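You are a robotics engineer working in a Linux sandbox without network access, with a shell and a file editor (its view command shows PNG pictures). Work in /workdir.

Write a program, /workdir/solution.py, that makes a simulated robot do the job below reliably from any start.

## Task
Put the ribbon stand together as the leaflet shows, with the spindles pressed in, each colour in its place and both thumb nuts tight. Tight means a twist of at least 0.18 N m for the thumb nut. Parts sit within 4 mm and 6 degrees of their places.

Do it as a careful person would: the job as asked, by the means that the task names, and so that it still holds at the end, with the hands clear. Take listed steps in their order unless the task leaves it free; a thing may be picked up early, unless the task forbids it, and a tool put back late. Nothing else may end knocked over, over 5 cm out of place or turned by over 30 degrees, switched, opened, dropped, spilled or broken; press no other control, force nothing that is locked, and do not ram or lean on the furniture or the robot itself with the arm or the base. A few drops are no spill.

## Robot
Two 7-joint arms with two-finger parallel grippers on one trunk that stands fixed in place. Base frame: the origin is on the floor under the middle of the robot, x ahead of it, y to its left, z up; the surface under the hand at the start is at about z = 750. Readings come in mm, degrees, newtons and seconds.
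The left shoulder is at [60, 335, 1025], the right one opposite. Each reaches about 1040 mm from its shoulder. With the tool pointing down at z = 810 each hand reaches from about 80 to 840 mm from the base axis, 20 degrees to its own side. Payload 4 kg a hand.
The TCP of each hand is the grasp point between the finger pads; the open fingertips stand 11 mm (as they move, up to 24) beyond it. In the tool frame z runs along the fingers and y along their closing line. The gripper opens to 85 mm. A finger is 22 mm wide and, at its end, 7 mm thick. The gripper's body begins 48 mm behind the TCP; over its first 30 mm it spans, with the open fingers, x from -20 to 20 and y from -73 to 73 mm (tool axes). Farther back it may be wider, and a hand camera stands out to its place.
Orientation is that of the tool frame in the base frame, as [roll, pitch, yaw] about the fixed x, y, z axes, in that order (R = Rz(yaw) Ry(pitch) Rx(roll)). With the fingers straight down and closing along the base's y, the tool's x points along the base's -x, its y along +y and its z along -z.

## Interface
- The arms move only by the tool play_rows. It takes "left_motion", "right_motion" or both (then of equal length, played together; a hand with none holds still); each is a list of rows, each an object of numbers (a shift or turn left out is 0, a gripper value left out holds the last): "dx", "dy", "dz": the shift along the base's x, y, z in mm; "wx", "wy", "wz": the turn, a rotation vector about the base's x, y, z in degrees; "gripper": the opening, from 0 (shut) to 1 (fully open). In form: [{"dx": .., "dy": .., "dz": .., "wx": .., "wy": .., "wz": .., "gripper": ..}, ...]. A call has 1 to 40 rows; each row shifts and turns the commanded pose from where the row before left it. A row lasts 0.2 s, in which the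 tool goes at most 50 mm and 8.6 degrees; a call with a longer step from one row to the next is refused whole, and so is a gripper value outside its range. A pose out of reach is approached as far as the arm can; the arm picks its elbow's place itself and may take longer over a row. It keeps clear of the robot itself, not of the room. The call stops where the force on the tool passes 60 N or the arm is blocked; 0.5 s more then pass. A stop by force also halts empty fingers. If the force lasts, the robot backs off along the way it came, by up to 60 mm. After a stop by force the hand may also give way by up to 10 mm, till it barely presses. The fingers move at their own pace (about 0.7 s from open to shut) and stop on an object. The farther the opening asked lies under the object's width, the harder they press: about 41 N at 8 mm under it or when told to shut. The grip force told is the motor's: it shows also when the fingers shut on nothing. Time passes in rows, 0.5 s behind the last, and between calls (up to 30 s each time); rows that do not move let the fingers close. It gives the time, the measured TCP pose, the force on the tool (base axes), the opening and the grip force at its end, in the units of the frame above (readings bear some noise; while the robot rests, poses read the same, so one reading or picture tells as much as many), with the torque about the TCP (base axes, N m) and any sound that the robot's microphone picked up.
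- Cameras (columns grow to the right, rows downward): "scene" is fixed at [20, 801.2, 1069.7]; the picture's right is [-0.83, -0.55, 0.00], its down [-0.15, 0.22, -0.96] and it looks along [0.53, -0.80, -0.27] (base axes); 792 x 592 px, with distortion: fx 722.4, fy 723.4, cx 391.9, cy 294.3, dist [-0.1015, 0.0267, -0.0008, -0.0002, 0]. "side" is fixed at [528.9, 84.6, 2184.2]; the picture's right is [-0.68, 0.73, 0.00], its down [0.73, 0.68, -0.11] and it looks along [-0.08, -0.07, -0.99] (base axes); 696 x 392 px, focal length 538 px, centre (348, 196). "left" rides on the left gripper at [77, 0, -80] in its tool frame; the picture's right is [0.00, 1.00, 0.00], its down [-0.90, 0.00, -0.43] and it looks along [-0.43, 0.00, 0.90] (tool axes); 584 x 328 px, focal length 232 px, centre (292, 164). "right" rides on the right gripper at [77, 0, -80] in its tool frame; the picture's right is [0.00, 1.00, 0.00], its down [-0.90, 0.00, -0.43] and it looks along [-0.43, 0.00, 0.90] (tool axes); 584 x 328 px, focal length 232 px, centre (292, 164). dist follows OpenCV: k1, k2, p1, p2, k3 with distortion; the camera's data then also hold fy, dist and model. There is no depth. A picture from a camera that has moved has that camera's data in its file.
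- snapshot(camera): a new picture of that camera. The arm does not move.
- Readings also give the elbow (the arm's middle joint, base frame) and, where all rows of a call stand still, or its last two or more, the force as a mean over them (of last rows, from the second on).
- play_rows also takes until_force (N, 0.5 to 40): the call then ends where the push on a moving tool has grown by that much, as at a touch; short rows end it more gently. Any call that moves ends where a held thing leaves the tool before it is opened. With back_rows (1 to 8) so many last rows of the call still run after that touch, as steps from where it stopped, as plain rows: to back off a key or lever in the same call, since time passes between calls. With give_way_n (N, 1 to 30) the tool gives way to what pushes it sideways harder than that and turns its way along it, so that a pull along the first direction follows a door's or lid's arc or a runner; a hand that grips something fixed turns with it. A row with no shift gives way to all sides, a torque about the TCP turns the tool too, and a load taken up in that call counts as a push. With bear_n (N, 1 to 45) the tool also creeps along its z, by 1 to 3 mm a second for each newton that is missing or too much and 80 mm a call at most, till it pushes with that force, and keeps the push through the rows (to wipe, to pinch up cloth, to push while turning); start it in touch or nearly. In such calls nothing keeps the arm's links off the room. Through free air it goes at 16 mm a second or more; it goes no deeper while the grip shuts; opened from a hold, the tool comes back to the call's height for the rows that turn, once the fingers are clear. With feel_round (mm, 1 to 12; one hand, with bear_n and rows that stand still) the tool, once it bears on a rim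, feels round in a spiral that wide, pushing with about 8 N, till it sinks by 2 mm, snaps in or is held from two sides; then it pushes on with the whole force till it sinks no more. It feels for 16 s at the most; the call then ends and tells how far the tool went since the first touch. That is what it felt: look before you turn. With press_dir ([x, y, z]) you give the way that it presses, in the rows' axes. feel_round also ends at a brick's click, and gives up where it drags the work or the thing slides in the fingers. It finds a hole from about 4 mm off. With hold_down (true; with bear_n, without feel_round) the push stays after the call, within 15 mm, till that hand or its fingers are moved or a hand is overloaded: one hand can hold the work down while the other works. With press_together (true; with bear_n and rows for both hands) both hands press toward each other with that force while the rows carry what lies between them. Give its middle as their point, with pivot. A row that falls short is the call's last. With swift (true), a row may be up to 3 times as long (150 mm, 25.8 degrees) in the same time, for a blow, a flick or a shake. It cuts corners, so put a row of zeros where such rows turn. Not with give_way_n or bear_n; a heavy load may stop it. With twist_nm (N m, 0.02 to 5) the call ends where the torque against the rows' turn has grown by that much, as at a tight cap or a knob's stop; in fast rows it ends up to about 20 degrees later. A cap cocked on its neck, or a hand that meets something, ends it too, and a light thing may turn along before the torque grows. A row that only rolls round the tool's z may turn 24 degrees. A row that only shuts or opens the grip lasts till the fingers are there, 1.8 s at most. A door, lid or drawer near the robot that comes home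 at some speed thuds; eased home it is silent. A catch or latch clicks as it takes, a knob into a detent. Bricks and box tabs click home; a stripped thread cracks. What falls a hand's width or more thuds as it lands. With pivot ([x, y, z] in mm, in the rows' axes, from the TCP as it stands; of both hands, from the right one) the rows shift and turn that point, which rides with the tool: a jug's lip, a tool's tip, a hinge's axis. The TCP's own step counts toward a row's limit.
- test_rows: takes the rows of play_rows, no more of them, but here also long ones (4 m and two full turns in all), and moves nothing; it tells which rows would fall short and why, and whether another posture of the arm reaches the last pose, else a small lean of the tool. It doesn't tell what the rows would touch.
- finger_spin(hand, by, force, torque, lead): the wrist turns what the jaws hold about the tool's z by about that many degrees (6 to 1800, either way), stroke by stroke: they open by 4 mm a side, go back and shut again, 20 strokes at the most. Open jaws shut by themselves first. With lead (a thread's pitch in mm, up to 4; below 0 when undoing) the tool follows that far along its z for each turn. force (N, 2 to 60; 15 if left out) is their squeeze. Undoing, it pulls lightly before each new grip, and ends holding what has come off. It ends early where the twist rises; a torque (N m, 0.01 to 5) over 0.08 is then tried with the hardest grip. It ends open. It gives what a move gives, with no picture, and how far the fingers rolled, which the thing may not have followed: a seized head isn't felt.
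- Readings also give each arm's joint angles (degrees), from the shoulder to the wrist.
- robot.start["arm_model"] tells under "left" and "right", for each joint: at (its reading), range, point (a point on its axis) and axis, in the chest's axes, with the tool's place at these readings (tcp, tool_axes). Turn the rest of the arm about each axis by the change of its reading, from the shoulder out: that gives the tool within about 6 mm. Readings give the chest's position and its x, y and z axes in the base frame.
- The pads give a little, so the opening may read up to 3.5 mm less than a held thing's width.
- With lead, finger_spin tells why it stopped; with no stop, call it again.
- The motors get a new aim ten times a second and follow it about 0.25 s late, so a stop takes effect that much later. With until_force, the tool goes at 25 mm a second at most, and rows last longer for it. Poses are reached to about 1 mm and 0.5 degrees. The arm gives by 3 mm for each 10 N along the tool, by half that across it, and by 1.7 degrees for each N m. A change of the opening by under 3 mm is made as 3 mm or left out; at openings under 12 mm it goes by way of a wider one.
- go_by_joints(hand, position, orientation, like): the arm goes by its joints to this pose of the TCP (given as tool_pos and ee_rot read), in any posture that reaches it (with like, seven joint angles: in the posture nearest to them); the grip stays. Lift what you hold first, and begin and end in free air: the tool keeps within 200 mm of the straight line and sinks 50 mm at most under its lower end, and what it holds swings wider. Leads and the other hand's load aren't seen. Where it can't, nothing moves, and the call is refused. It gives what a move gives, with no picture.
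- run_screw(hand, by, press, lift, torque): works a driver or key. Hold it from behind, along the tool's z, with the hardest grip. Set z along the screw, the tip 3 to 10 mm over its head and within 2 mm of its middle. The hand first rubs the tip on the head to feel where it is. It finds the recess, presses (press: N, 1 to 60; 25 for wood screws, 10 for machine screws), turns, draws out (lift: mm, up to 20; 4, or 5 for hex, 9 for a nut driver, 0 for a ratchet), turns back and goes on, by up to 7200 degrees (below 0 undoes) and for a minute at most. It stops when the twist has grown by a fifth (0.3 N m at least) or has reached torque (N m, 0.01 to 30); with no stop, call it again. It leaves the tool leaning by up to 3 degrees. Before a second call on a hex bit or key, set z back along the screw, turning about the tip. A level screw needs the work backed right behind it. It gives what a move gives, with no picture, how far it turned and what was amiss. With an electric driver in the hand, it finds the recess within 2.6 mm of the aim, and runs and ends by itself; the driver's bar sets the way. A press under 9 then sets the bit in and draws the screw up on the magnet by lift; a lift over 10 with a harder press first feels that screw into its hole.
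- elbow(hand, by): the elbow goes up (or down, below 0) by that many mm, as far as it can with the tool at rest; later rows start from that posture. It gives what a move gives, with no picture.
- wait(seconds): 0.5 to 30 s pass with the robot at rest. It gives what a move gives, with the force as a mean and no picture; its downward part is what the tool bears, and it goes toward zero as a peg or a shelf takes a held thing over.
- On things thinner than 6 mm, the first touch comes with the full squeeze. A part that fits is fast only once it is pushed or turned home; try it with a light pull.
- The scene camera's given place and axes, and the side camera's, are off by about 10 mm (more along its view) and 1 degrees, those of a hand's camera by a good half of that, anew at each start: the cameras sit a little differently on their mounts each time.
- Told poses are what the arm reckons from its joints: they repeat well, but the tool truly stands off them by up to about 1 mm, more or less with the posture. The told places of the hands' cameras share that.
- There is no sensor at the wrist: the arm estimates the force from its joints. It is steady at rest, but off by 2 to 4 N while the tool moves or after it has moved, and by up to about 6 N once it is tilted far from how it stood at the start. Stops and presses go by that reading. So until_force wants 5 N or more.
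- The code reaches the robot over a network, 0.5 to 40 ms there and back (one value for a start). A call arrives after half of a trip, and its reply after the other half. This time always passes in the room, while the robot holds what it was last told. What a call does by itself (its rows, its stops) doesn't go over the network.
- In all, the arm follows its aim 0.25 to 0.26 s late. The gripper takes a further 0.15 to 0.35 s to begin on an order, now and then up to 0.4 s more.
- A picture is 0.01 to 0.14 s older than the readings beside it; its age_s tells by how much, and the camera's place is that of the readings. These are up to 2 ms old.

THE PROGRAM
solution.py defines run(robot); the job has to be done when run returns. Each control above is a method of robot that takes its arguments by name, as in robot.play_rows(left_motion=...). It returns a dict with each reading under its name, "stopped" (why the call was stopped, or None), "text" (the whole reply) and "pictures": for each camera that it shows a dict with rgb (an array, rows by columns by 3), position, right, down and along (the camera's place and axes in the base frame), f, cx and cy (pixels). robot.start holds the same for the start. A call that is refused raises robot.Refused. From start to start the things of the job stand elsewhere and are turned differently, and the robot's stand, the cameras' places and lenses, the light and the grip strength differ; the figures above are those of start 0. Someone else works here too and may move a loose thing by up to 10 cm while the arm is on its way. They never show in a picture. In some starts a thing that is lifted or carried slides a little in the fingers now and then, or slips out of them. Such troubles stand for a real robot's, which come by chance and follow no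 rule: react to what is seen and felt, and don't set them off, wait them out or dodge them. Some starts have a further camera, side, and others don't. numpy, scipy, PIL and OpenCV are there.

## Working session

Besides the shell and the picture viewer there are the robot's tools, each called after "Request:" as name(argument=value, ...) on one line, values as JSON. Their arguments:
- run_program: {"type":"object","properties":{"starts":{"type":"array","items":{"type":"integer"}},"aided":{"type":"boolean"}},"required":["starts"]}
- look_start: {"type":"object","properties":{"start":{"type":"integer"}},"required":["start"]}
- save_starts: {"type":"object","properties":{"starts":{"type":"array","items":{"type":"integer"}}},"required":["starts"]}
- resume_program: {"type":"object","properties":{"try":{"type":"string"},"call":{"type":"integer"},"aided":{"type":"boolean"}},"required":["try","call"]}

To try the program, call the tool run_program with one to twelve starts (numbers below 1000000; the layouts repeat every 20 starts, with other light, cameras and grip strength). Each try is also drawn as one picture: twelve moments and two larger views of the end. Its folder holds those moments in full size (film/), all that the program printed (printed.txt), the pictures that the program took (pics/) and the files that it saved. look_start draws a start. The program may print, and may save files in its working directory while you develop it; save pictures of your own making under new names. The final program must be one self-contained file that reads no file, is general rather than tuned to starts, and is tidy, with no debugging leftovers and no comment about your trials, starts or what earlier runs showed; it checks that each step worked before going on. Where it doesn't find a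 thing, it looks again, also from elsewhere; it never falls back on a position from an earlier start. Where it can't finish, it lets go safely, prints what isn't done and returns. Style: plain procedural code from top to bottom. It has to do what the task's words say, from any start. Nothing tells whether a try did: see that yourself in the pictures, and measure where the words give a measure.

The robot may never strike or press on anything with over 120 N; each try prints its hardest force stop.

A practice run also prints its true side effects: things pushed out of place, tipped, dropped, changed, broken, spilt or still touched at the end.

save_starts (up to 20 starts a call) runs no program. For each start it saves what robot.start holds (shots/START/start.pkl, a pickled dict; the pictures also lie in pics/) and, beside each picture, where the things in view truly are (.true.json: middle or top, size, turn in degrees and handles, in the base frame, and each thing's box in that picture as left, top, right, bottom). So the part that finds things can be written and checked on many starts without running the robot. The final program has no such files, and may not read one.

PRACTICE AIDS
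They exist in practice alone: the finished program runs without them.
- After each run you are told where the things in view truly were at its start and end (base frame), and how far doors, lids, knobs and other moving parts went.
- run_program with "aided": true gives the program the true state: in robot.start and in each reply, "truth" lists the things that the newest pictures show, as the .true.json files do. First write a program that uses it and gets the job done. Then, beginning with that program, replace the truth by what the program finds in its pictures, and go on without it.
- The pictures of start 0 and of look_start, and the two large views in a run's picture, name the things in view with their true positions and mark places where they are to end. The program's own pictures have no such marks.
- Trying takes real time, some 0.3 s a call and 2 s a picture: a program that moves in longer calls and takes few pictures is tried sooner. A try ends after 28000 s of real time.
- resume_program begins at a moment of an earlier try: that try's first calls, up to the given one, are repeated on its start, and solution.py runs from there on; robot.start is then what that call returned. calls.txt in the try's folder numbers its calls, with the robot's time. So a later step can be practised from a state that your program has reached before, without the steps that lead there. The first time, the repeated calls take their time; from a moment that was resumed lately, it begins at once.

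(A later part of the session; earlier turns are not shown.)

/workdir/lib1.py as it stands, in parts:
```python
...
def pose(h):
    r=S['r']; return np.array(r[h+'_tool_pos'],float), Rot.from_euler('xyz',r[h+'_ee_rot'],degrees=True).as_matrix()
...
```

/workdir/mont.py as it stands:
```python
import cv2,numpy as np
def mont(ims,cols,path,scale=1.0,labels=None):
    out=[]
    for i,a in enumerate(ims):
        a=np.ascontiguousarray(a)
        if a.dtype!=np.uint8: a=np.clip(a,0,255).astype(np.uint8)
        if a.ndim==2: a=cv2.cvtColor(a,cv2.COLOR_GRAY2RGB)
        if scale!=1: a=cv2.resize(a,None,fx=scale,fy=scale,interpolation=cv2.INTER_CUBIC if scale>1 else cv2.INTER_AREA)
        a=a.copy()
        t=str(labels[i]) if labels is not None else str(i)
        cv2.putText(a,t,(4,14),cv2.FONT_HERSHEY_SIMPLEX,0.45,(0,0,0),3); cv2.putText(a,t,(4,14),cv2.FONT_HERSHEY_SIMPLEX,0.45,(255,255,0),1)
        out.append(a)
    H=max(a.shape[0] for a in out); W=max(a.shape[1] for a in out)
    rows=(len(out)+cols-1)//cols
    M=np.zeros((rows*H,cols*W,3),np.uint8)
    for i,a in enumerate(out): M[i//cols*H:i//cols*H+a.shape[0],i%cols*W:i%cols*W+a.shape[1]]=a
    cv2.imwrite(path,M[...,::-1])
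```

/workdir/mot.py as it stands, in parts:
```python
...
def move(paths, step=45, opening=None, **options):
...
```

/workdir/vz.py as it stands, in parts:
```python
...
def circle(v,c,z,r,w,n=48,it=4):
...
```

View /workdir/v/a.png

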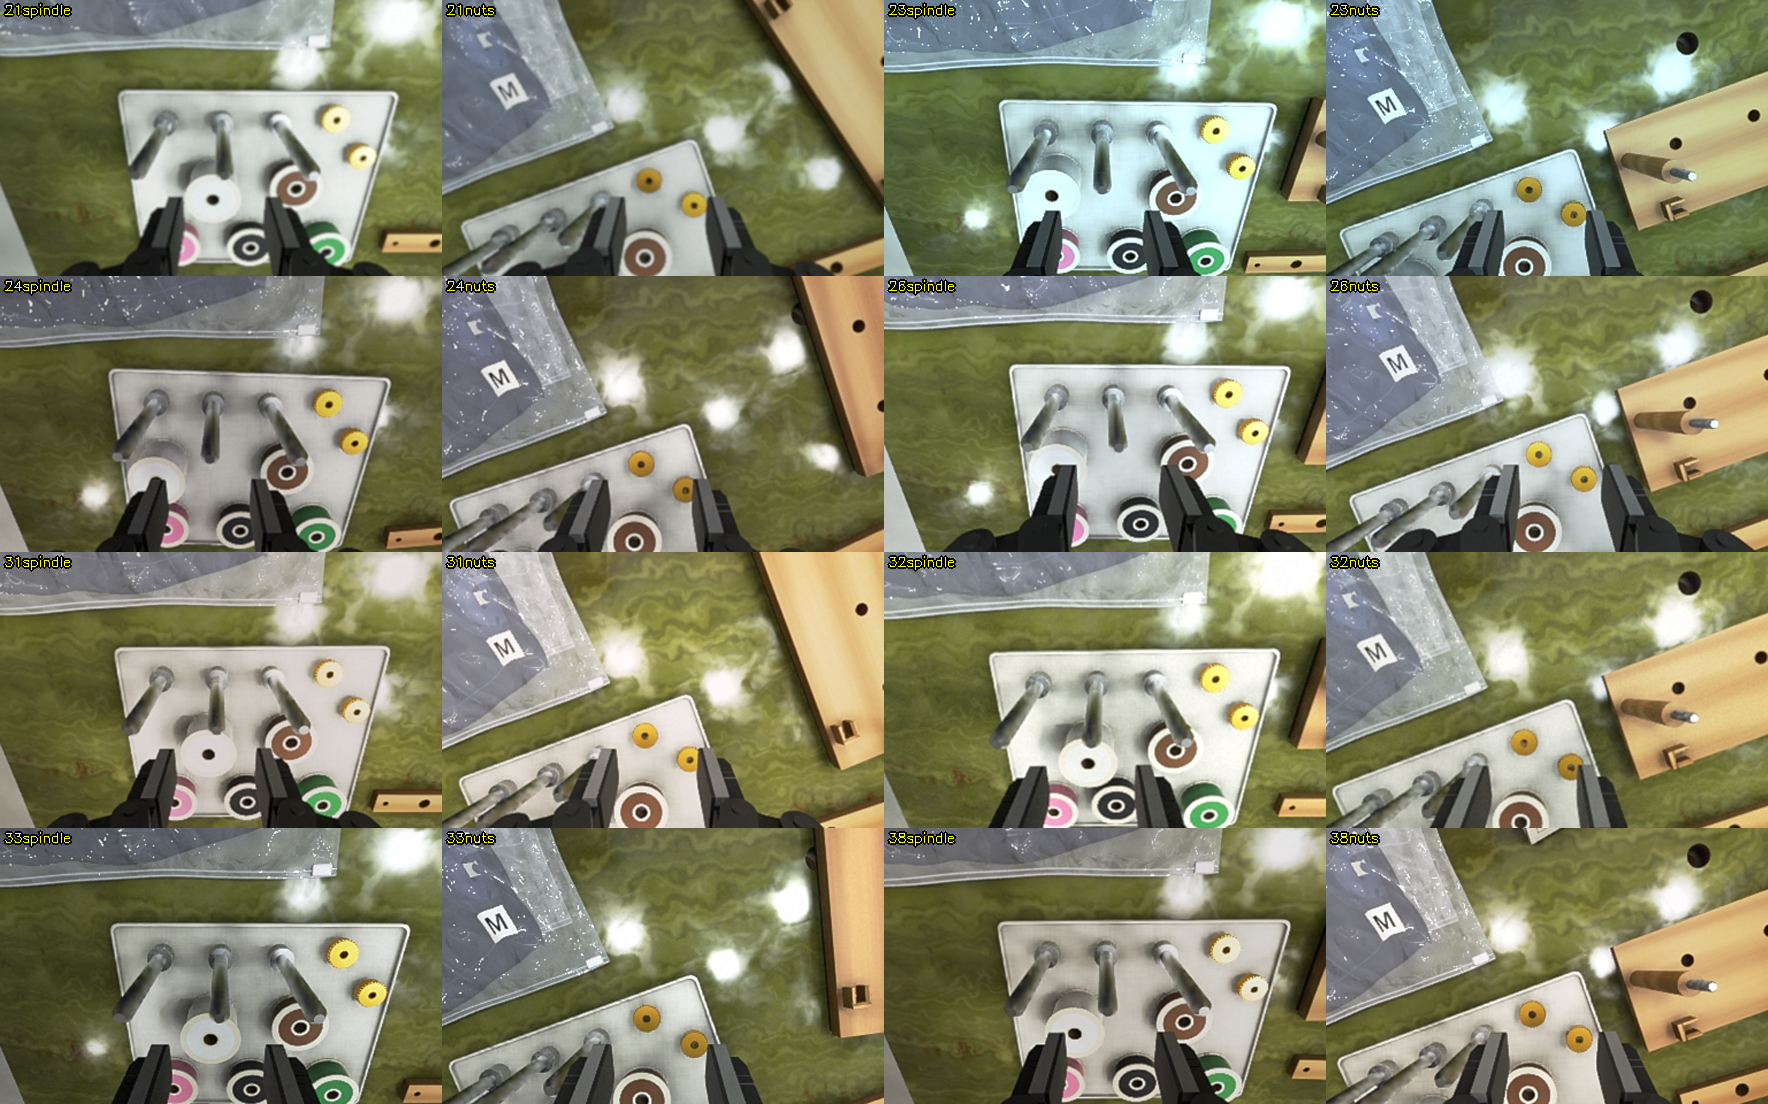

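```bash
mkdir -p /workdir/src; cd /workdir; cat > src/a_geom.py <<'EOF'
"""Puts the ribbon stand together with two arms and their hand cameras.

Lengths are in mm, angles in degrees. A hand's pose is [x, y, z, yaw, lean, roll]: yaw is the side its camera is
on, and lean tips the fingers toward that side. A thing is a dict with its kind, the middle of its foot (at), its
axes and its state (loose, lost, held or placed).
"""
import itertools
import math

import cv2
import numpy as np
from scipy.optimize import least_squares, linear_sum_assignment
from scipy.spatial.transform import Rotation

HANDS = ('left', 'right')
UP = np.array([0., 0., 1.])
TABLE, TRAY = 750., 754.
WORKSPACE = (260, 900, -540, 680)

# The stand's x points from the guide to the spindles, its y to the leaflet's left.
BASE_TOP, POST_TOP, STUD_TOP = 20.5, 115., 137.
SPINDLE_X, SPINDLE_YS, POST_YS, GUIDE_X = 18., (82., 0., -82.), (132., -132.), -42.
SPINDLE_FOOT, COLLAR_TOP = 7., 24.
STACKS = (('white', 'red', 'pink'), ('yellow', 'green', 'purple'), ('black', 'orange', 'blue', 'brown'))
SPOOL_HEIGHTS = dict(white=42, yellow=28, black=21, red=21, green=28, orange=21, pink=21, purple=28, blue=21, brown=21)

state = {'aim': {}, 'mount': {}}
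things = {}


# ---------------------------------------------------------------- shapes

def polyline(corners, spacing=4.):
    """Rows of a point and its tangent along a closed polygon."""
    corners = np.array(corners, float)
    rows = []
    for a, b in zip(corners, np.roll(corners, -1, 0)):
        length = np.linalg.norm(b - a)
        n = max(1, int(length / spacing))
        rows += [np.r_[a + (b - a) * (i + .5) / n, (b - a) / length] for i in range(n)]
    return np.array(rows)


def ring(x, y, z, radius):
    """Rows of a point and its tangent along a level circle."""
    a = np.linspace(0, 2 * np.pi, max(16, int(radius * 1.8)), endpoint=False)
    return np.c_[x + radius * np.cos(a), y + radius * np.sin(a), z + 0 * a, -np.sin(a), np.cos(a), 0 * a]


def rectangle(x, y, z, hx, hy):
    return polyline([(x - hx, y - hy, z), (x + hx, y - hy, z), (x + hx, y + hy, z), (x - hx, y + hy, z)])


def build_shapes():
    """Each kind's sharp edges, its rods (x, y, radius, foot, top) and its boxes (x, y, half x, half y, foot, top)."""
    shapes = {}
    shapes['stand'] = (
        [rectangle(0, 0, BASE_TOP, 55, 145)] + [ring(SPINDLE_X, y, BASE_TOP, 6.2) for y in SPINDLE_YS]
        + [ring(SPINDLE_X, y, POST_TOP, 8) for y in POST_YS]
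        + [rectangle(GUIDE_X, y, 34, 8.2, 9.2) for y in (-105.3, 105.3)],
        [(SPINDLE_X, y, 8, BASE_TOP, POST_TOP) for y in POST_YS] + [(SPINDLE_X, y, 3, POST_TOP, STUD_TOP) for y in POST_YS],
        [(0, 0, 55, 145, 0, BASE_TOP)] + [(GUIDE_X, y, 8.2, 9.2, BASE_TOP, 34) for y in (-105.3, 105.3)])
    shapes['spindle'] = ([ring(0, 0, 115, 6), ring(0, 0, 17, 10)], [(0, 0, 6, 0, 116), (0, 0, 3, 116, 119), (0, 0, 10, 14, 17)], [])
    for colour, height in SPOOL_HEIGHTS.items():
        radii = (6.4, 28) if colour == 'white' else (6.4, 9.2, 21.6, 28)
        shapes[colour] = ([ring(0, 0, height, r) for r in radii], [(0, 0, 28, 0, height)], [])
    comb = [(-110, 0), (-110, 40)]
    for y in (-82, 0, 82):
        comb += [(y - 13, 40), (y - 13, 16), (y + 13, 16), (y + 13, 40)]
    comb += [(110, 40), (110, 0)]
    shapes['guide'] = (
        [polyline([(x, y, z) for y, z in comb]) for x in (-4, 4)], [],
        [(0, 0, 4, 110, 0, 16)] + [(0, y, 4, half, 14, 40) for y, half in ((-102.5, 7.5), (-41, 28), (41, 28), (102.5, 7.5))])
    shapes['bar'] = (
        [rectangle(0, 0, 12, 14, 145)] + [ring(0, y, 12, 7) for y in SPINDLE_YS] + [ring(0, y, 12, 3.6) for y in POST_YS],
        [], [(0, 0, 14, 145, 0, 12)])
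    shapes['nut'] = ([ring(0, 0, 14.3, 3.6), ring(0, 0, 14.3, 13)], [(0, 0, 13, 6, 14.3), (0, 0, 6, 0, 6)], [])
    return {kind: dict(edges=np.vstack(edges), rods=rods, boxes=boxes) for kind, (edges, rods, boxes) in shapes.items()}


SHAPES = build_shapes()


def about_z(angle):
    return Rotation.from_euler('z', angle, degrees=True).as_matrix()


def heading(vector):
    return math.degrees(math.atan2(vector[1], vector[0]))


def wrapped(angle):
    return (angle + 180) % 360 - 180


def tool_axes(pose):
    return Rotation.from_euler('ZYX', [pose[3], -pose[4], pose[5]], degrees=True).as_matrix() @ np.diag([1., -1., -1.])


def fingertip(opening):
    """How far the fingertips stand beyond the TCP."""
    return math.sqrt(57.15 ** 2 - (opening / 2 - 5.5) ** 2) - 32.9


def gripper_parts(opening):
    """The gripper as convex outlines in the tool's y and z, each with its extent along x."""
    pad, tip = opening / 2, fingertip(opening)
    swing = math.radians(34) - math.asin((pad - 5.5) / 57.15)
    knuckle_y, knuckle_z = 30.6 + 31.8 * math.cos(swing), -83 + 31.8 * math.sin(swing)
    finger = [(pad, tip), (pad + 7, tip), (pad + 8, tip - 19), (pad + 14, tip - 38), (pad, tip - 38)]
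    links = [(pad + 1, tip - 38), (pad + 14, tip - 38), (pad + 31, tip - 47), (knuckle_y + 6, knuckle_z + 4),
             (knuckle_y + 4, knuckle_z - 7), (6, -90), (6, -72)]
    parts = [([(side * y, z) for y, z in outline], -half, half) for side in (-1, 1) for outline, half in ((finger, 11), (links, 20))]
    for half_y, z0, z1, x0, x1 in ((22, -48, -80, -20, 20), (40, -76, -200, -40, 40), (28, -74, -120, -60, -28),
                                   (46, -68, -115, 40, 100)):
        parts.append(([(-half_y, z0), (half_y, z0), (half_y, z1), (-half_y, z1)], x0, x1))
    return parts
EOF
cat > src/b_vision.py <<'EOF'


# ---------------------------------------------------------------- seeing

def make_view(hand, picture, pose, opening):
    """A picture with its camera's place and a mask of what the gripper leaves free."""
    rgb = picture['rgb']
    if picture.get('dist') is not None:
        lens = np.array([[picture['f'], 0, picture['cx']], [0, picture.get('fy', picture['f']), picture['cy']], [0, 0, 1]])
        rgb = cv2.undistort(rgb, lens, np.array(picture['dist'], float), None, np.array([lens[0], [0, picture['f'], picture['cy']], lens[2]]))
    view = dict(hand=hand, pose=pose, rgb=cv2.GaussianBlur(rgb.astype(np.float32), (0, 0), .6), f=picture['f'],
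                centre=np.array([picture['cx'], picture['cy']]) - .5)
    place_camera(view, *state['mount'][hand])
    covered = np.zeros(rgb.shape[:2], np.uint8)
    for outline, x0, x1 in gripper_parts(opening)[:5]:
        corners = np.array([(x, y, z) for y, z in outline for x in (x0, x1)]) @ tool_axes(pose).T + pose[:3]
        cv2.fillConvexPoly(covered, cv2.convexHull(project(view, corners).round().astype(np.int32)), 1)
    view['free'] = 1 - cv2.dilate(covered, np.ones((9, 9), np.uint8)).astype(np.float32)
    view['free'][:3] = view['free'][-3:] = view['free'][:, :3] = view['free'][:, -3:] = 0
    return view


def place_camera(view, offset, axes):
    tool = tool_axes(view['pose'])
    view['eye'], view['axes'] = view['pose'][:3] + tool @ offset, tool @ axes


def project(view, points):
    q = (points - view['eye']) @ view['axes']
    return q[..., :2] / np.maximum(q[..., 2:], 1) * view['f'] + view['centre']


def unproject(view, pixel, z):
    ray = view['axes'] @ np.r_[(pixel - view['centre']) / view['f'], 1]
    return view['eye'] + ray * (z - view['eye'][2]) / ray[2]


def sample(image, pixels, border=cv2.BORDER_CONSTANT):
    flat = pixels.astype(np.float32).reshape(len(pixels), -1, 2)
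    values = cv2.remap(image, flat, None, cv2.INTER_LINEAR, borderMode=border)
    return values.reshape(pixels.shape[:-1] + image.shape[2:])


def contour(thing, eye):
    """Points on a thing's edges and on the outlines of its rods as seen from the eye, and their tangents."""
    shape = SHAPES[thing['kind']]
    rows = [shape['edges']]
    local_eye = (eye - thing['at']) @ thing['axes']
    for x, y, radius, foot, top in shape['rods']:
        if top - foot > 15 and radius < 15:
            toward = math.atan2(local_eye[1] - y, local_eye[0] - x)
            spread = math.acos(min(1, radius / (math.hypot(local_eye[0] - x, local_eye[1] - y) + 1e-6)))
            if spread > .8:
                rows += [[[x + radius * math.cos(a), y + radius * math.sin(a), z, 0, 0, 1] for z in np.arange(foot + 3, top - 1, 4)]
                         for a in (toward - spread, toward + spread)]
    rows = np.vstack(rows)
    return rows[:, :3] @ thing['axes'].T + thing['at'], rows[:, 3:] @ thing['axes'].T


def hidden(points, eye, blockers):
    """Which points lie behind or inside one of the blockers."""
    blocked = np.zeros(len(points), bool)
    for thing in blockers:
        shape = SHAPES[thing['kind']]
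        start, rays = (eye - thing['at']) @ thing['axes'], (points - eye) @ thing['axes'] + 1e-9
        solids = [(x, y, r, r, foot, top, True) for x, y, r, foot, top in shape['rods']] + [box + (False,) for box in shape['boxes']]
        for x, y, hx, hy, foot, top, is_round in solids:
            middle, half = np.array([x, y, (foot + top) / 2]) - start, np.array([hx, hy, (top - foot) / 2]) - .4
            near, far = (middle - half * np.sign(rays)) / rays, (middle + half * np.sign(rays)) / rays
            enter, leave = near.max(1), np.minimum(far.min(1), 1)
            if is_round:
                square = (rays[:, :2] ** 2).sum(1)
                closest = rays[:, :2] @ middle[:2] / square
                chord = np.sqrt(np.maximum(0, closest ** 2 - (middle[:2] @ middle[:2] - half[0] ** 2) / square))
                enter, leave = np.maximum(enter, closest - chord), np.minimum(leave, closest + chord)
            blocked |= enter < leave
    return blocked


def visible(points, view, blockers):
    return (sample(view['free'], project(view, points)) > .99) & ~hidden(points, view['eye'], blockers)


def known_things(group=()):
    return list(group) + [t for t in things.values() if t['state'] != 'lost' and not any(t is g for g in group)]


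def edge_profiles(group, views, moves, reach):
    """For each visible contour point: how far the moves shift it across its edge, and the edge strength along there."""
    shifts, strengths = [], []
    offsets = np.arange(-reach - 1, reach + 1.01, .25)
    for view in views:
        points, tangents = map(np.vstack, zip(*(contour(thing, view['eye']) for thing in group)))
        keep = visible(points, view, known_things(group))
        along = project(view, points + tangents) - project(view, points)
        keep &= np.linalg.norm(along, axis=1) > .25 * view['f'] / np.linalg.norm(points - view['eye'], axis=1)
        if not keep.any():
            continue
        points, along = points[keep], along[keep] / np.linalg.norm(along[keep], axis=1, keepdims=True)
        pixels, across = project(view, points), along[:, ::-1] * [1, -1]
        shifts.append(np.stack([((project(view, points + m[:3] + np.cross(m[3:], points - group[0]['at'])) - pixels) * across).sum(1)
                                for m in moves], 1))
        line = pixels[:, None] + across[:, None] * offsets[:, None]
        colours = sum(sample(view['rgb'], line + along[:, None] * s, cv2.BORDER_REPLICATE) for s in (-1, 0, 1)) / 3
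        strength = np.linalg.norm(colours[:, 6:] - colours[:, :-6], axis=2)
        strengths.append(strength * (sample(view['free'], line[:, 3:-3]) > .5))
    if not shifts:
        return np.zeros((0, len(moves))), None, None
    return np.vstack(shifts), np.vstack(strengths), offsets[3:-3]


def displace(group, move):
    turn, pivot = Rotation.from_rotvec(move[3:]).as_matrix(), group[0]['at']
    for thing in group:
        thing['at'], thing['axes'] = pivot + turn @ (thing['at'] - pivot) + move[:3], turn @ thing['axes']


def edge_peaks(strength, offsets):
    """The offset of each profile's nearest clear peak, and its weight."""
    inner = strength[:, 1:-1]
    peaks = inner * ((inner >= strength[:, :-2]) & (inner > strength[:, 2:]))
    i = (np.sqrt(peaks) * np.exp(-(offsets[1:-1] / 1.8) ** 2)).argmax(1)
    before, top, after = (strength[np.arange(len(i)), i + k] for k in range(3))
    fine = np.clip((after - before) / (2 * (2 * top - before - after) + 1e-6), -.5, .5)
    found = peaks[np.arange(len(i)), i]
    return offsets[i + 1] + .25 * fine, found ** 2 / (found ** 2 + 10 ** 2)


def fit(group, views, moves, span):
    """Moves a rigid group of things by up to span units of each move till its contour lies on the edges in the views.

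    Returns the share of the visible contour that has an edge under it, and the number of contour points seen."""
    moves = np.array(moves, float)
    shifts, strength, offsets = edge_profiles(group, views, moves, 3)
    if len(shifts) < 12:
        return 0., 0
    total = np.zeros(len(moves))
    if span:
        reach = min(60, math.ceil(np.abs(shifts).sum(1).max() * span)) + 2
        shifts, strength, offsets = edge_profiles(group, views, moves, reach)
        crest = np.maximum(0, strength - cv2.blur(strength, (25, 1)))
        crest = cv2.GaussianBlur(crest / (crest + 8), (0, 0), sigmaX=2, sigmaY=.01)
        steps = np.linspace(-span, span, 2 * min(10, math.ceil(span * 1.5)) + 1)
        trials = np.array(list(itertools.product(steps, repeat=len(moves))))
        some = np.arange(0, len(shifts), 1 + len(shifts) // 400)
        index = np.clip(((trials @ shifts[some].T - offsets[0]) * 4).round().astype(int), 0, len(offsets) - 1)
        total = trials[(crest[some, index].mean(1) - .01 * np.linalg.norm(trials, axis=1) / span).argmax()]
        displace(group, total @ moves)
    for _ in range(3):
        shifts, strength, offsets = edge_profiles(group, views, moves, 3)
        if len(shifts) < 12:
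            return 0., 0
        found, weight = edge_peaks(strength, offsets)
        step = np.zeros(len(moves))
        for scale in (1.5, 1., .7, .5, .5):
            w = weight / (1 + ((found - shifts @ step) / scale) ** 2)
            step = np.linalg.solve(shifts.T @ (shifts * w[:, None]) + .5 * np.eye(len(moves)), shifts.T @ (w * found) - .1 * total)
        displace(group, step @ moves)
        total = total + step
    return float(np.mean(weight * np.exp(-((found - shifts @ step) / .9) ** 2))), len(found)


def flat_moves(thing):
    """Sliding on a level surface and, unless the thing stands upright and is round, turning on it."""
    moves = [(1, 0, 0, 0, 0, 0), (0, 1, 0, 0, 0, 0), (0, 0, 0, 0, 0, 1 / 100)]
    return moves[:2] if not SHAPES[thing['kind']]['boxes'] and abs(thing['axes'][2, 2]) > .9 else moves


def level_grid(region, z, cell):
    x, y = np.meshgrid(np.arange(region[0], region[1], cell), np.arange(region[2], region[3], cell), indexing='ij')
    return np.stack([x, y, np.full_like(x, z, float)], -1)


def edge_field(view, grid):
    """The edges of a view laid on a level grid, as vectors of twice their direction, and where the view shows the grid."""
    pixels = project(view, grid)
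    colours = cv2.GaussianBlur(sample(view['rgb'], pixels, cv2.BORDER_REPLICATE), (0, 0), .5)
    free = cv2.erode(sample(view['free'], pixels), np.ones((3, 3)))
    gx, gy = cv2.Sobel(colours, -1, 0, 1, scale=.25), cv2.Sobel(colours, -1, 1, 0, scale=.25)
    xx, yy, xy = (gx * gx).sum(2), (gy * gy).sum(2), (gx * gy).sum(2)
    return np.dstack([yy - xx, -2 * xy]) * (free / (xx + yy + 25 ** 2))[..., None], free


def doubled(tangents):
    return np.stack([tangents[..., 0] ** 2 - tangents[..., 1] ** 2, 2 * tangents[..., 0] * tangents[..., 1]], -1)


def rod_scores(views, region, cell, radius, heights):
    """How much each place of the region looks like an upright rod."""
    total, seen = 0, 0
    for view, z in itertools.product(views, heights):
        grid = level_grid(region, z, cell)
        field, free = edge_field(view, grid)
        away = grid[..., :2] - view['eye'][:2]
        distance = np.linalg.norm(away, axis=2, keepdims=True) + 1e-6
        cells, side = (grid[..., 1::-1] - grid[0, 0, 1::-1]) / cell, away / distance * [1, -1] * radius / cell
        sides = [(sample(field, cells + s * side) * doubled(away / distance)).sum(2) for s in (-1, 1)]
        free = free * (distance[..., 0] > 15)
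        total, seen = total + np.minimum(*sides) * free, seen + free
    return total / (seen + .15 * len(views) * len(heights))


def outline_scores(views, region, cell, thing, turns):
    """How much each place of the region looks like the thing from above, at the best of the turns, and that turn."""
    points, tangents = contour(thing, thing['at'] + 5000 * UP)
    keep = ~hidden(points, thing['at'] + 5000 * UP, [thing]) & (np.abs(tangents[:, 2]) < .5)
    points, tangents = points[keep], tangents[keep]
    half = int(np.linalg.norm(points[:, :2], axis=1).max() / cell) + 2
    levels = (points[:, 2] / 4).round()
    levels = [levels == level for level in set(levels) if (levels == level).mean() > .15]
    fields = []
    for level in levels:
        layers, free = zip(*(edge_field(view, level_grid(region, points[level, 2].mean(), cell)) for view in views))
        fields.append(cv2.GaussianBlur(sum(layers) / np.maximum(1, sum(free))[..., None], (0, 0), .5))
    scores = np.zeros((len(turns),) + fields[0].shape[:2], np.float32)
    for (i, turn), (level, field) in itertools.product(enumerate(turns), list(zip(levels, fields))):
        kernel = np.zeros((2 * half + 1, 2 * half + 1, 2), np.float32)
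        cells = ((points[level] @ about_z(turn).T)[:, :2] / cell).round().astype(int) + half
        np.add.at(kernel, tuple(cells.T), doubled(tangents[level] @ about_z(turn).T))
        scores[i] += sum(cv2.filter2D(field[..., k], -1, kernel[..., k], borderType=cv2.BORDER_CONSTANT) for k in (0, 1))
    return scores.max(0) / sum(level.sum() for level in levels), np.array(turns)[scores.argmax(0)]


def candidates(kind, views, region, count, z, axes=np.eye(3)):
    """The places in the region where a thing of this kind, resting like this, fits the views best."""
    model = dict(kind=kind, at=np.array([0, 0, z]), axes=axes, state='loose')
    is_round = len(flat_moves(model)) == 2
    cell = 1.5 if is_round else 2.5
    if kind == 'spindle' and is_round:
        scores = rod_scores(views, region, cell, 6, z + np.arange(35, 115, 15))
        turns = 0 * scores
    else:
        scores, turns = outline_scores(views, region, cell, model, [0] if is_round else np.arange(0, 180, 2.))
    found = []
    for _ in range(count):
        i, j = np.unravel_index(scores.argmax(), scores.shape)
        if scores[i, j] < .08:
            break
        for flip in (0, 180) if kind == 'stand' else (0,):
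            thing = dict(model, at=np.array([region[0] + i * cell, region[2] + j * cell, z]), axes=about_z(turns[i, j] + flip) @ axes)
            thing['score'] = float(scores[i, j])
            thing['quality'], thing['seen'] = fit([thing], views, flat_moves(thing), 4)
            found.append(thing)
        cv2.circle(scores, (int(j), int(i)), int(18 / cell), -1, -1)
    return found


def colours_at(thing, local_points, views):
    """The colours that the views show at these points of a thing, view by view."""
    points = np.array(local_points, float)[:, :3] @ thing['axes'].T + thing['at']
    shown = [(view, visible(points, view, known_things([thing]))) for view in views]
    return [sample(view['rgb'], project(view, points[keep])) for view, keep in shown if keep.mean() > .3]
EOF
cat > build.sh <<'EOF'
#!/bin/bash
cd /workdir; cat src/[a-y]_*.py > core.py
EOF
chmod +x build.sh; ./build.sh
cat > off.py <<'EOF'
import pickle,glob,time,numpy as np,cv2
from core import *
import core
from mont import mont
np.set_printoptions(precision=2,suppress=True,linewidth=170)
a=np.arcsin(.43); M0=np.array([[0,1,0],[-np.cos(a),0,-np.sin(a)],[-np.sin(a),0,np.cos(a)]]).T
def load(d):
    s=pickle.load(open(d+'/shots.pkl','rb'))
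    for h in HANDS: state['mount'][h]=(np.array([77,0,-80.]),M0)
    things.clear()
    return s
def V(p): return make_view(p['cam'],p,p['pose'],p['opening'])
def truth(s):
    T={}
    for p in s:
        for t in p['truth'] or []: T[t['name'],tuple(t['centre'])]=t
    return list(T.values())
def draw(v,group,scale=2,blockers=None):
    im=cv2.resize(v['rgb'].clip(0,255).astype(np.uint8),None,fx=scale,fy=scale,interpolation=cv2.INTER_CUBIC)
    cs,_=cv2.findContours((cv2.resize(v['free'],None,fx=scale,fy=scale)>.5).astype(np.uint8),cv2.RETR_LIST,cv2.CHAIN_APPROX_SIMPLE); cv2.drawContours(im,cs,-1,(255,0,255),1)
    for t in group:
        P,_=contour(t,v['eye']); k=visible(P,v,known_things(group))
        for q in project(v,P[k]): cv2.circle(im,tuple((((q+.5)*scale-.5)*16).round().astype(int)),12,(0,255,255),-1,cv2.LINE_AA,4)
    return im
EOF
cat > t8.py <<'EOF'
from off import *
for d in sorted(glob.glob('runs/011_*'))[:8]:
    s=load(d); T=truth(s); print(d)
    for h in HANDS:
        v=V([p for p in s if p['cam']==h][0]); t0=time.time()
        for kind,n in (('red',8),):
            c=candidates(kind,[v],WORKSPACE,n,TRAY+3)
            out=[]
            for t in c:
                near=min(T,key=lambda u:np.hypot(*(np.array(u['centre'][:2])-t['at'][:2])))
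                out.append(f"{near['name'][:6]} {np.hypot(*(np.array(near['centre'][:2])-t['at'][:2])):.0f} s{t['score']:.2f} q{t['quality']:.2f}")
            print(' ',h,f'{time.time()-t0:.1f}s',' | '.join(out))
EOF
python3 t8.py
```

```text
runs/011_start21
  left 0.1s green  7 s0.84 q0.71 | black  10 s0.78 q0.49 | brown  7 s0.73 q0.53 | white  2 s0.48 q0.37 | pink r 12 s0.42 q0.70 | ribbon 102 s0.29 q0.21 | green  22 s0.28 q0.30 | spindl 130 s0.22 q0.34
  right 0.1s purple 3 s0.94 q0.93 | orange 3 s0.92 q0.86 | blue r 5 s0.91 q0.86 | yellow 3 s0.68 q0.82 | red ri 7 s0.39 q0.88 | ribbon 146 s0.29 q0.30 | purple 15 s0.22 q0.40 | brown  107 s0.21 q0.30
runs/011_start23
  left 0.1s green  6 s0.83 q0.86 | black  4 s0.82 q0.76 | brown  5 s0.80 q0.76 | pink r 2 s0.75 q0.82 | white  7 s0.57 q0.42 | spindl 42 s0.28 q0.26 | green  19 s0.26 q0.35 | spindl 8 s0.26 q0.36
  right 0.1s purple 3 s0.89 q0.83 | orange 5 s0.88 q0.64 | yellow 7 s0.77 q0.78 | green  6 s0.71 q0.79 | blue r 6 s0.57 q0.66 | brown  111 s0.32 q0.29 | ribbon 119 s0.29 q0.33 | brown  40 s0.25 q0.46
runs/011_start24
  left 0.1s green  6 s0.70 q0.87 | brown  4 s0.68 q0.84 | orange 15 s0.59 q0.82 | black  3 s0.41 q0.85 | ribbon 135 s0.38 q0.30 | spindl 139 s0.33 q0.30 | spindl 43 s0.25 q0.25 | ribbon 223 s0.25 q0.37
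  right 0.1s orange 6 s0.90 q0.88 | yellow 8 s0.89 q0.78 | blue r 5 s0.72 q0.85 | red ri 5 s0.71 q0.85 | purple 6 s0.68 q0.85 | ribbon 143 s0.34 q0.32 | ribbon 245 s0.23 q0.31 | purple 15 s0.21 q0.37
runs/011_start26
  left 0.1s green  10 s0.75 q0.87 | brown  9 s0.73 q0.77 | black  11 s0.71 q0.76 | pink r 12 s0.60 q0.76 | white  10 s0.43 q0.28 | ribbon 84 s0.25 q0.16 | brown  80 s0.22 q0.27 | spindl 69 s0.21 q0.27
  right 0.1s purple 14 s0.89 q0.91 | red ri 8 s0.87 q0.81 | blue r 10 s0.86 q0.78 | orange 12 s0.81 q0.74 | yellow 11 s0.79 q0.89 | green  61 s0.25 q0.36 | brown  130 s0.23 q0.24 | ribbon 104 s0.22 q0.21
runs/011_start31
  left 0.1s green  6 s0.75 q0.74 | black  5 s0.70 q0.61 | brown  5 s0.68 q0.61 | pink r 4 s0.66 q0.69 | white  5 s0.41 q0.40 | ribbon 144 s0.26 q0.26 | green  20 s0.21 q0.34 | ribbon 112 s0.19 q0.24
  right 0.1s purple 3 s0.90 q0.84 | orange 6 s0.80 q0.71 | yellow 6 s0.73 q0.80 | red ri 10 s0.64 q0.72 | green  7 s0.61 q0.75 | blue r 5 s0.51 q0.73 | ribbon 121 s0.36 q0.26 | brown  35 s0.27 q0.53
runs/011_start32
  left 0.1s black  8 s0.83 q0.83 | green  9 s0.82 q0.82 | purple 6 s0.81 q0.66 | brown  9 s0.81 q0.86 | pink r 9 s0.70 q0.83 | white  18 s0.38 q0.28 | green  124 s0.34 q0.31 | green  146 s0.24 q0.28
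  right 0.1s red ri 3 s0.86 q0.63 | blue r 1 s0.85 q0.64 | orange 3 s0.83 q0.62 | purple 6 s0.80 q0.42 | yellow 5 s0.69 q0.43 | ribbon 125 s0.22 q0.26 | orange 15 s0.21 q0.29 | purple 23 s0.21 q0.33
runs/011_start33
  left 0.1s black  6 s0.87 q0.87 | brown  4 s0.85 q0.86 | green  8 s0.81 q0.60 | white  10 s0.43 q0.30 | ribbon 133 s0.29 q0.24 | green  23 s0.25 q0.37 | pink r 6 s0.25 q0.95 | brown  72 s0.24 q0.29
  right 0.1s orange 2 s0.93 q0.94 | blue r 2 s0.92 q0.92 | purple 1 s0.92 q0.82 | yellow 5 s0.90 q0.79 | orange 142 s0.43 q0.25 | red ri 2 s0.29 q0.94 | yellow 12 s0.25 q0.42 | purple 17 s0.22 q0.36
runs/011_start38
  left 0.1s black  3 s0.87 q0.93 | green  5 s0.81 q0.78 | pink r 3 s0.80 q0.92 | brown  3 s0.79 q0.92 | white  3 s0.46 q0.22 | green  10 s0.27 q0.34 | spindl 46 s0.26 q0.30 | spindl 14 s0.24 q0.35
  right 0.1s purple 9 s0.90 q0.80 | orange 7 s0.87 q0.92 | yellow 11 s0.81 q0.78 | green  7 s0.47 q0.80 | blue r 7 s0.40 q0.94 | brown  100 s0.28 q0.35 | yellow 7 s0.24 q0.37 | ribbon 123 s0.24 q0.30
```

```bash
cd /workdir; cat > t9.py <<'EOF'
from off import *
import collections
D=collections.defaultdict(list)
for d in sorted(glob.glob('runs/011_*'))[:8]:
    s=load(d); T=[t for t in truth(s) if 'spool' in t['name']]
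    for p in s:
        v=V(p)
        for t in T:
            k=t['name'].split()[0]; th=dict(kind=k,at=np.array(t['centre'][:2]+[TRAY]),axes=np.eye(3),state='loose')
            q,n=fit([th],[v],flat_moves(th),12)
            if n<.7*len(SHAPES[k]['edges']) or q<.35: continue
            h=SPOOL_HEIGHTS[k]
            lab=colours_at(th,np.vstack([ring(0,0,h,r) for r in (13,17)]),[v]); fl=colours_at(th,ring(0,0,h,25),[v]); ho=colours_at(th,ring(0,0,h,3),[v])
            if not(lab and fl and ho): continue
            L=np.median(lab[0],0); F=np.median(fl[0],0)
            D[k].append(np.r_[L/F,F,np.median(ho[0])/F.mean(),q])
for k,a in D.items():
    a=np.array(a); print(k,len(a),'\n  p2',np.percentile(a,2,0),'\n  med',np.median(a,0),'\n  p98',np.percentile(a,98,0))
pickle.dump(dict(D),open('v/col.pkl','wb'))
EOF
python3 t9.py
```

```text
white 34 
  p2 [  1.     1.01   1.02 182.34 187.63 176.1    0.09   0.36] 
  med [  1.01   1.02   1.06 222.52 223.13 216.65   0.16   0.66] 
  p98 [  1.03   1.05   1.13 242.76 249.81 250.42   0.24   0.89]
green 48 
  p2 [  0.26   0.58   0.34 194.37 197.03 184.63   0.06   0.43] 
  med [  0.34   0.66   0.41 227.45 229.02 224.99   0.15   0.75] 
  p98 [  0.45   0.82   0.51 254.62 254.67 254.24   0.36   0.87]
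black 42 
  p2 [  0.2    0.21   0.21 187.58 188.58 176.37   0.09   0.48] 
  med [  0.26   0.26   0.27 224.13 224.81 217.71   0.25   0.76] 
  p98 [  0.35   0.35   0.35 254.93 254.82 254.23   0.42   0.89]
brown 52 
  p2 [  0.46   0.33   0.26 190.93 198.65 186.51   0.11   0.36] 
  med [  0.57   0.42   0.35 228.77 231.2  221.35   0.22   0.74] 
  p98 [  0.73   0.52   0.43 254.15 254.87 254.85   0.47   0.89]
yellow 37 
  p2 [  0.98   0.88   0.28 207.76 213.2  201.52   0.08   0.43] 
  med [  1.     0.96   0.41 241.7  238.95 230.91   0.15   0.74] 
  p98 [  1.     0.97   0.66 254.66 254.65 249.27   0.26   0.88]
purple 52 
  p2 [  0.45   0.3    0.69 209.59 205.62 198.04   0.1    0.37] 
  med [  0.53   0.36   0.79 237.08 233.81 229.05   0.15   0.77] 
  p98 [  0.67   0.46   0.88 254.64 254.61 254.32   0.22   0.91]
orange 47 
  p2 [  0.91   0.51   0.25 213.39 213.89 203.09   0.13   0.47] 
  med [  0.99   0.63   0.34 241.8  234.75 228.61   0.22   0.76] 
  p98 [  1.     0.8    0.51 254.86 254.52 252.99   0.38   0.91]
blue 50 
  p2 [  0.25   0.4    0.82 202.06 214.4  206.96   0.12   0.38] 
  med [  0.31   0.46   0.89 236.   233.19 227.     0.18   0.77] 
  p98 [  0.42   0.59   0.95 254.5  254.74 254.01   0.34   0.89]
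pink 29 
  p2 [  0.96   0.57   0.76 186.42 183.93 169.83   0.18   0.47] 
  med [  0.98   0.63   0.85 213.19 213.78 206.16   0.23   0.8 ] 
  p98 [  1.02   0.76   0.91 241.7  243.79 244.5    0.31   0.89]
red 26 
  p2 [  0.8    0.25   0.28 213.67 208.39 198.51   0.09   0.38] 
  med [  0.91   0.34   0.35 241.76 237.56 229.02   0.16   0.77] 
  p98 [  0.95   0.44   0.45 254.54 253.61 247.65   0.3    0.89]
```

```bash
cd /workdir; cat > src/c_find.py <<'EOF'


# ---------------------------------------------------------------- finding things

# How much darker than its cream flange each label is in red, green and blue.
LABELS = dict(white=(0, -.02, -.06), yellow=(0, .04, .59), black=(.74, .74, .73), red=(.09, .66, .65), green=(.66, .34, .59),
              orange=(.01, .37, .66), pink=(.02, .37, .15), purple=(.47, .64, .21), blue=(.69, .54, .11), brown=(.43, .58, .65))
LEAST_QUALITY = dict(stand=.4, bar=.45, guide=.3, spindle=.35, nut=.35, white=.33)


def spool_colour(thing, views):
    """The colour of the spool whose top lies where this thing's top does, or None if there is none."""
    height = SPOOL_HEIGHTS[thing['kind']]
    darker = []
    for view in views:
        found = [colours_at(thing, ring(0, 0, height, radius), [view]) for radius in (25, 15, 3)]
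        if found[0] and found[1]:
            flange, label = np.median(found[0][0], 0), np.median(found[1][0], 0)
            has_hole = not found[2] or thing['state'] == 'placed' or np.percentile(found[2][0], 30) < .6 * flange.mean()
            if has_hole and flange.min() > max(90, .78 * flange.max()):
                darker.append(1 - label / flange)
    if not darker:
        return None
    darker = np.median(darker, 0)
    misfit = {colour: min(np.linalg.norm(darker - gloss * np.array(label)) for gloss in np.arange(.65, 1.25, .05))
              for colour, label in LABELS.items()}
    best = min(misfit, key=misfit.get)
    return best if misfit[best] < .17 else None


def looks_right(thing, views):
    """Whether a fitted thing has edges and colours enough to be the real one."""
    kind = thing['kind']
    if thing['quality'] < LEAST_QUALITY.get(kind, .45) or thing['seen'] < 20:
        return False
    if kind in LABELS:
        return spool_colour(thing, views) == kind
    probes = dict(stand=rectangle(0, 0, BASE_TOP, 48, 138), bar=rectangle(0, 0, 12, 10, 138), guide=rectangle(0, 0, 40, 1, 65),
                  nut=ring(0, 0, 14.3, 10), spindle=ring(0, 0, 119, 1))[kind]
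    shown = colours_at(thing, probes, views)
    tints = [np.median(colours, 0) + 1 for colours in shown]
    if kind in ('stand', 'bar'):
        return any(r > g > b and b < .8 * r for r, g, b in tints)
    if kind == 'nut':
        return any(b < .88 * min(r, g) and r > .95 * g for r, g, b in tints)
    return all(tint.min() > .6 * tint.max() for tint in tints) or kind == 'spindle'


def floor_under(thing, views):
    """The height of what a loose round thing stands on: the green table or a grey tray."""
    shape = SHAPES[thing['kind']]
    shown = colours_at(thing, ring(0, 0, 0, max(rod[2] for rod in shape['rods']) + 4), views)
    green = np.mean([np.mean(c[:, 2] < .75 * c[:, 1]) for c in shown]) if shown else 0
    return TABLE if green > .6 else TRAY


def settle(thing, views, kind, floor):
    """Refits a found thing as this kind on this floor, with its top on the same line of sight."""
    top = thing['at'] + UP * SHAPES[thing['kind']]['edges'][:, 2].max()
    height = SHAPES[kind]['edges'][:, 2].max()
    places = [unproject(view, project(view, top), floor + height) for view in views if visible(top[None], view, [])[0]]
    thing.update(kind=kind, at=np.r_[np.mean(places or [top], 0)[:2], floor])
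    thing['quality'], thing['seen'] = fit([thing], views, flat_moves(thing), 3)


def find_spools(views, region):
    """The upright spools in the region, by colour."""
    found = {}
    for thing in candidates('red', views, region, 9, TRAY + 3) + candidates('white', views, region, 9, TRAY):
        colour = spool_colour(thing, views) if thing['quality'] > .25 else None
        if colour and (colour == 'white') == (thing['kind'] == 'white'):
            settle(thing, views, colour, TRAY)
            if floor_under(thing, views) == TABLE:
                settle(thing, views, colour, TABLE)
            if looks_right(thing, views) and thing['quality'] * thing['seen'] > found.get(colour, {}).get('weight', 0):
                found[colour] = dict(thing, weight=thing['quality'] * thing['seen'])
    return found


def calibrate(hand, views):
    """Corrects the camera's mount till the spools stand at the same places in all views. Returns the misfit left."""
    offset, axes = state['mount'][hand]
    correction = np.zeros(6)
    for _ in range(2):
        sightings = [(view, colour, project(view, t['at'] + UP * SPOOL_HEIGHTS[colour]), t['at'][2] + SPOOL_HEIGHTS[colour])
                     for view in views for colour, t in find_spools([view], WORKSPACE).items()
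                     if t['seen'] > 70 and np.linalg.norm(t['at'] - view['eye']) < 420]
        colours = np.array([s[1] for s in sightings])
        if len(sightings) < len(set(colours)) + 5:
            return math.inf

        def misfit(x):
            state['mount'][hand] = offset + x[:3], axes @ Rotation.from_rotvec(x[3:], degrees=True).as_matrix()
            for view in views:
                place_camera(view, *state['mount'][hand])
            places = np.array([unproject(view, pixel, z)[:2] for view, _, pixel, z in sightings])
            places -= [places[colours == colour].mean(0) for colour in colours]
            return np.r_[places.ravel(), x[:3] / 20, x[3:] / 2]

        correction = least_squares(misfit, correction, loss='soft_l1', f_scale=.4, diff_step=1e-4).x
        left_over = misfit(correction)[:-6]
    return float(np.median(np.abs(left_over)))
EOF
./build.sh
cat > t10.py <<'EOF'
from off import *
cal={}
for d in sorted(glob.glob('runs/011_*'))[:8]:
    s=load(d); T={t['name'].split()[0]:t for t in truth(s) if 'spool' in t['name']}
    for h in HANDS:
        t0=time.time()
        vs=[V(p) for p in s if p['cam']==h and p['tag'] in('survey','cal')]
        m=calibrate(h,vs); o,A=state['mount'][h]
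        f=find_spools(vs,WORKSPACE)
        print(d[-2:],h,f'{m:.2f}',o-[77,0,-80],Rotation.from_matrix(M0.T@A).as_rotvec(degrees=True),f'{time.time()-t0:.1f}s',' '.join(f"{k[:3]}({t['at'][0]-T[k]['centre'][0]:.1f},{t['at'][1]-T[k]['centre'][1]:.1f},{t['at'][2]:.0f},q{t['quality']:.2f})" for k,t in f.items()))
    cal[d]=dict(state['mount'])
pickle.dump(cal,open('v/cal.pkl','wb'))
EOF
python3 t10.py
```

```text
21 left 0.12 [ 3.37 -0.25 -9.5 ] [-0.26 -0.19  0.28] 1.9s gre(0.4,-0.1,754,q0.73) bla(1.0,0.3,754,q0.74) bro(1.1,-0.5,754,q0.79) pin(1.5,0.8,754,q0.78) whi(1.8,-0.3,754,q0.67)
21 right 0.15 [ 1.3   2.76 -6.98] [0.38 0.05 0.19] 1.8s pur(-0.3,0.5,754,q0.90) blu(-1.1,0.2,754,q0.91) ora(0.0,-0.6,754,q0.89) red(-1.0,-0.1,754,q0.90) yel(-0.8,-0.8,754,q0.87)
23 left 0.06 [ 6.01 -0.43 -4.32] [-0.08  0.39 -0.14] 1.9s gre(-1.4,1.4,754,q0.89) bla(-0.5,1.4,754,q0.93) pin(-0.7,1.5,754,q0.94) bro(-0.9,0.7,754,q0.91) whi(-0.7,0.6,754,q0.92)
23 right 0.18 [  9.87   1.48 -11.16] [ 0.1   0.04 -0.31] 1.9s red(0.6,-1.0,754,q0.89) ora(0.8,-0.4,754,q0.87) pur(0.5,-0.5,754,q0.88) blu(0.6,-0.7,754,q0.89) yel(1.1,-1.4,754,q0.88) gre(-0.1,3.3,754,q0.81) whi(19.4,-208.9,750,q0.33)
24 left 0.16 [ 1.61  7.5  -3.08] [ 0.25 -0.3   0.35] 1.9s bla(-0.0,0.5,754,q0.88) gre(-0.2,1.0,754,q0.86) bro(-0.1,0.7,754,q0.88) pin(0.1,0.1,754,q0.93) ora(2.6,5.5,754,q0.85) whi(-0.2,0.0,754,q0.84)
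24 right 0.17 [ 2.05 -1.38  4.44] [-0.47 -0.52  0.12] 1.9s red(-1.4,0.5,754,q0.87) blu(-0.9,0.3,754,q0.89) ora(-1.0,-0.2,754,q0.91) pur(-0.5,0.0,754,q0.89) yel(-1.6,0.2,754,q0.90)
26 left 0.27 [-5.21 -4.51 -5.4 ] [ 0.05 -0.3   0.04] 1.9s bla(-0.3,-1.2,754,q0.86) gre(-0.7,-0.9,754,q0.80) bro(-1.0,-1.6,754,q0.77) pin(0.2,-1.4,754,q0.85) whi(-0.3,-2.1,754,q0.74)
26 right 0.06 [ 4.83 -7.51 -8.11] [ 0.19 -0.83  0.21] 1.9s red(0.9,-0.2,754,q0.95) blu(0.5,-0.4,754,q0.94) pur(0.2,-0.7,754,q0.94) ora(0.0,-0.3,754,q0.94) yel(0.5,0.0,754,q0.93)
31 left 0.08 [ 1.92  3.67 -9.16] [ 0.08 -0.05 -0.16] 1.9s gre(1.1,-0.4,754,q0.81) bla(0.4,-0.6,754,q0.86) bro(0.7,0.1,754,q0.85) pin(-0.4,-0.6,754,q0.89) whi(-0.0,-0.1,754,q0.77)
31 right 0.08 [ 5.09  1.47 -7.45] [0.15 0.17 0.52] 1.8s red(0.4,0.3,754,q0.86) pur(0.1,0.2,754,q0.88) blu(0.3,0.3,754,q0.88) ora(0.1,0.3,754,q0.89) yel(0.3,0.4,754,q0.89) gre(-1.0,0.7,754,q0.76)
32 left 0.05 [1.64 6.52 3.46] [ 0.26 -0.28  0.59] 1.8s pur(1.5,-0.0,754,q0.81) bla(-0.2,1.4,754,q0.87) gre(-0.0,1.2,754,q0.86) bro(0.1,1.5,754,q0.89) pin(-0.4,1.4,754,q0.89) whi(-0.3,1.6,754,q0.82)
32 right inf [0. 0. 0.] [0. 0. 0.] 1.1s 
33 left 0.07 [-1.12  1.77 10.66] [ 0.17 -0.24 -0.28] 1.9s bla(0.2,-0.5,754,q0.96) gre(0.5,-0.6,754,q0.95) pin(-0.2,-0.6,754,q0.95) bro(0.3,-0.2,754,q0.96) whi(-0.0,-0.2,754,q0.93)
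33 right 0.05 [-1.05 -4.32  3.21] [-0.31  0.34  0.01] 1.8s blu(-0.2,0.8,754,q0.94) red(0.0,0.6,754,q0.93) ora(-0.3,1.2,754,q0.93) yel(0.2,1.0,754,q0.92) pur(-0.5,0.9,754,q0.93)
38 left 0.09 [-2.37 -3.35  3.05] [-0.01  0.16  0.45] 1.8s gre(-0.4,0.2,754,q0.88) bla(-0.4,0.3,754,q0.93) bro(-0.3,0.3,754,q0.90) pin(-0.3,0.2,754,q0.93) whi(-0.3,0.3,754,q0.88)
38 right 0.18 [ 1.79 -4.39  4.77] [-0.38 -0.06  0.41] 1.8s blu(-0.3,-1.5,754,q0.90) red(-0.5,-1.6,754,q0.90) ora(-0.1,-1.7,754,q0.90) pur(-0.1,-1.4,754,q0.91) yel(-0.4,-1.9,754,q0.88) gre(0.6,0.4,754,q0.86)
```

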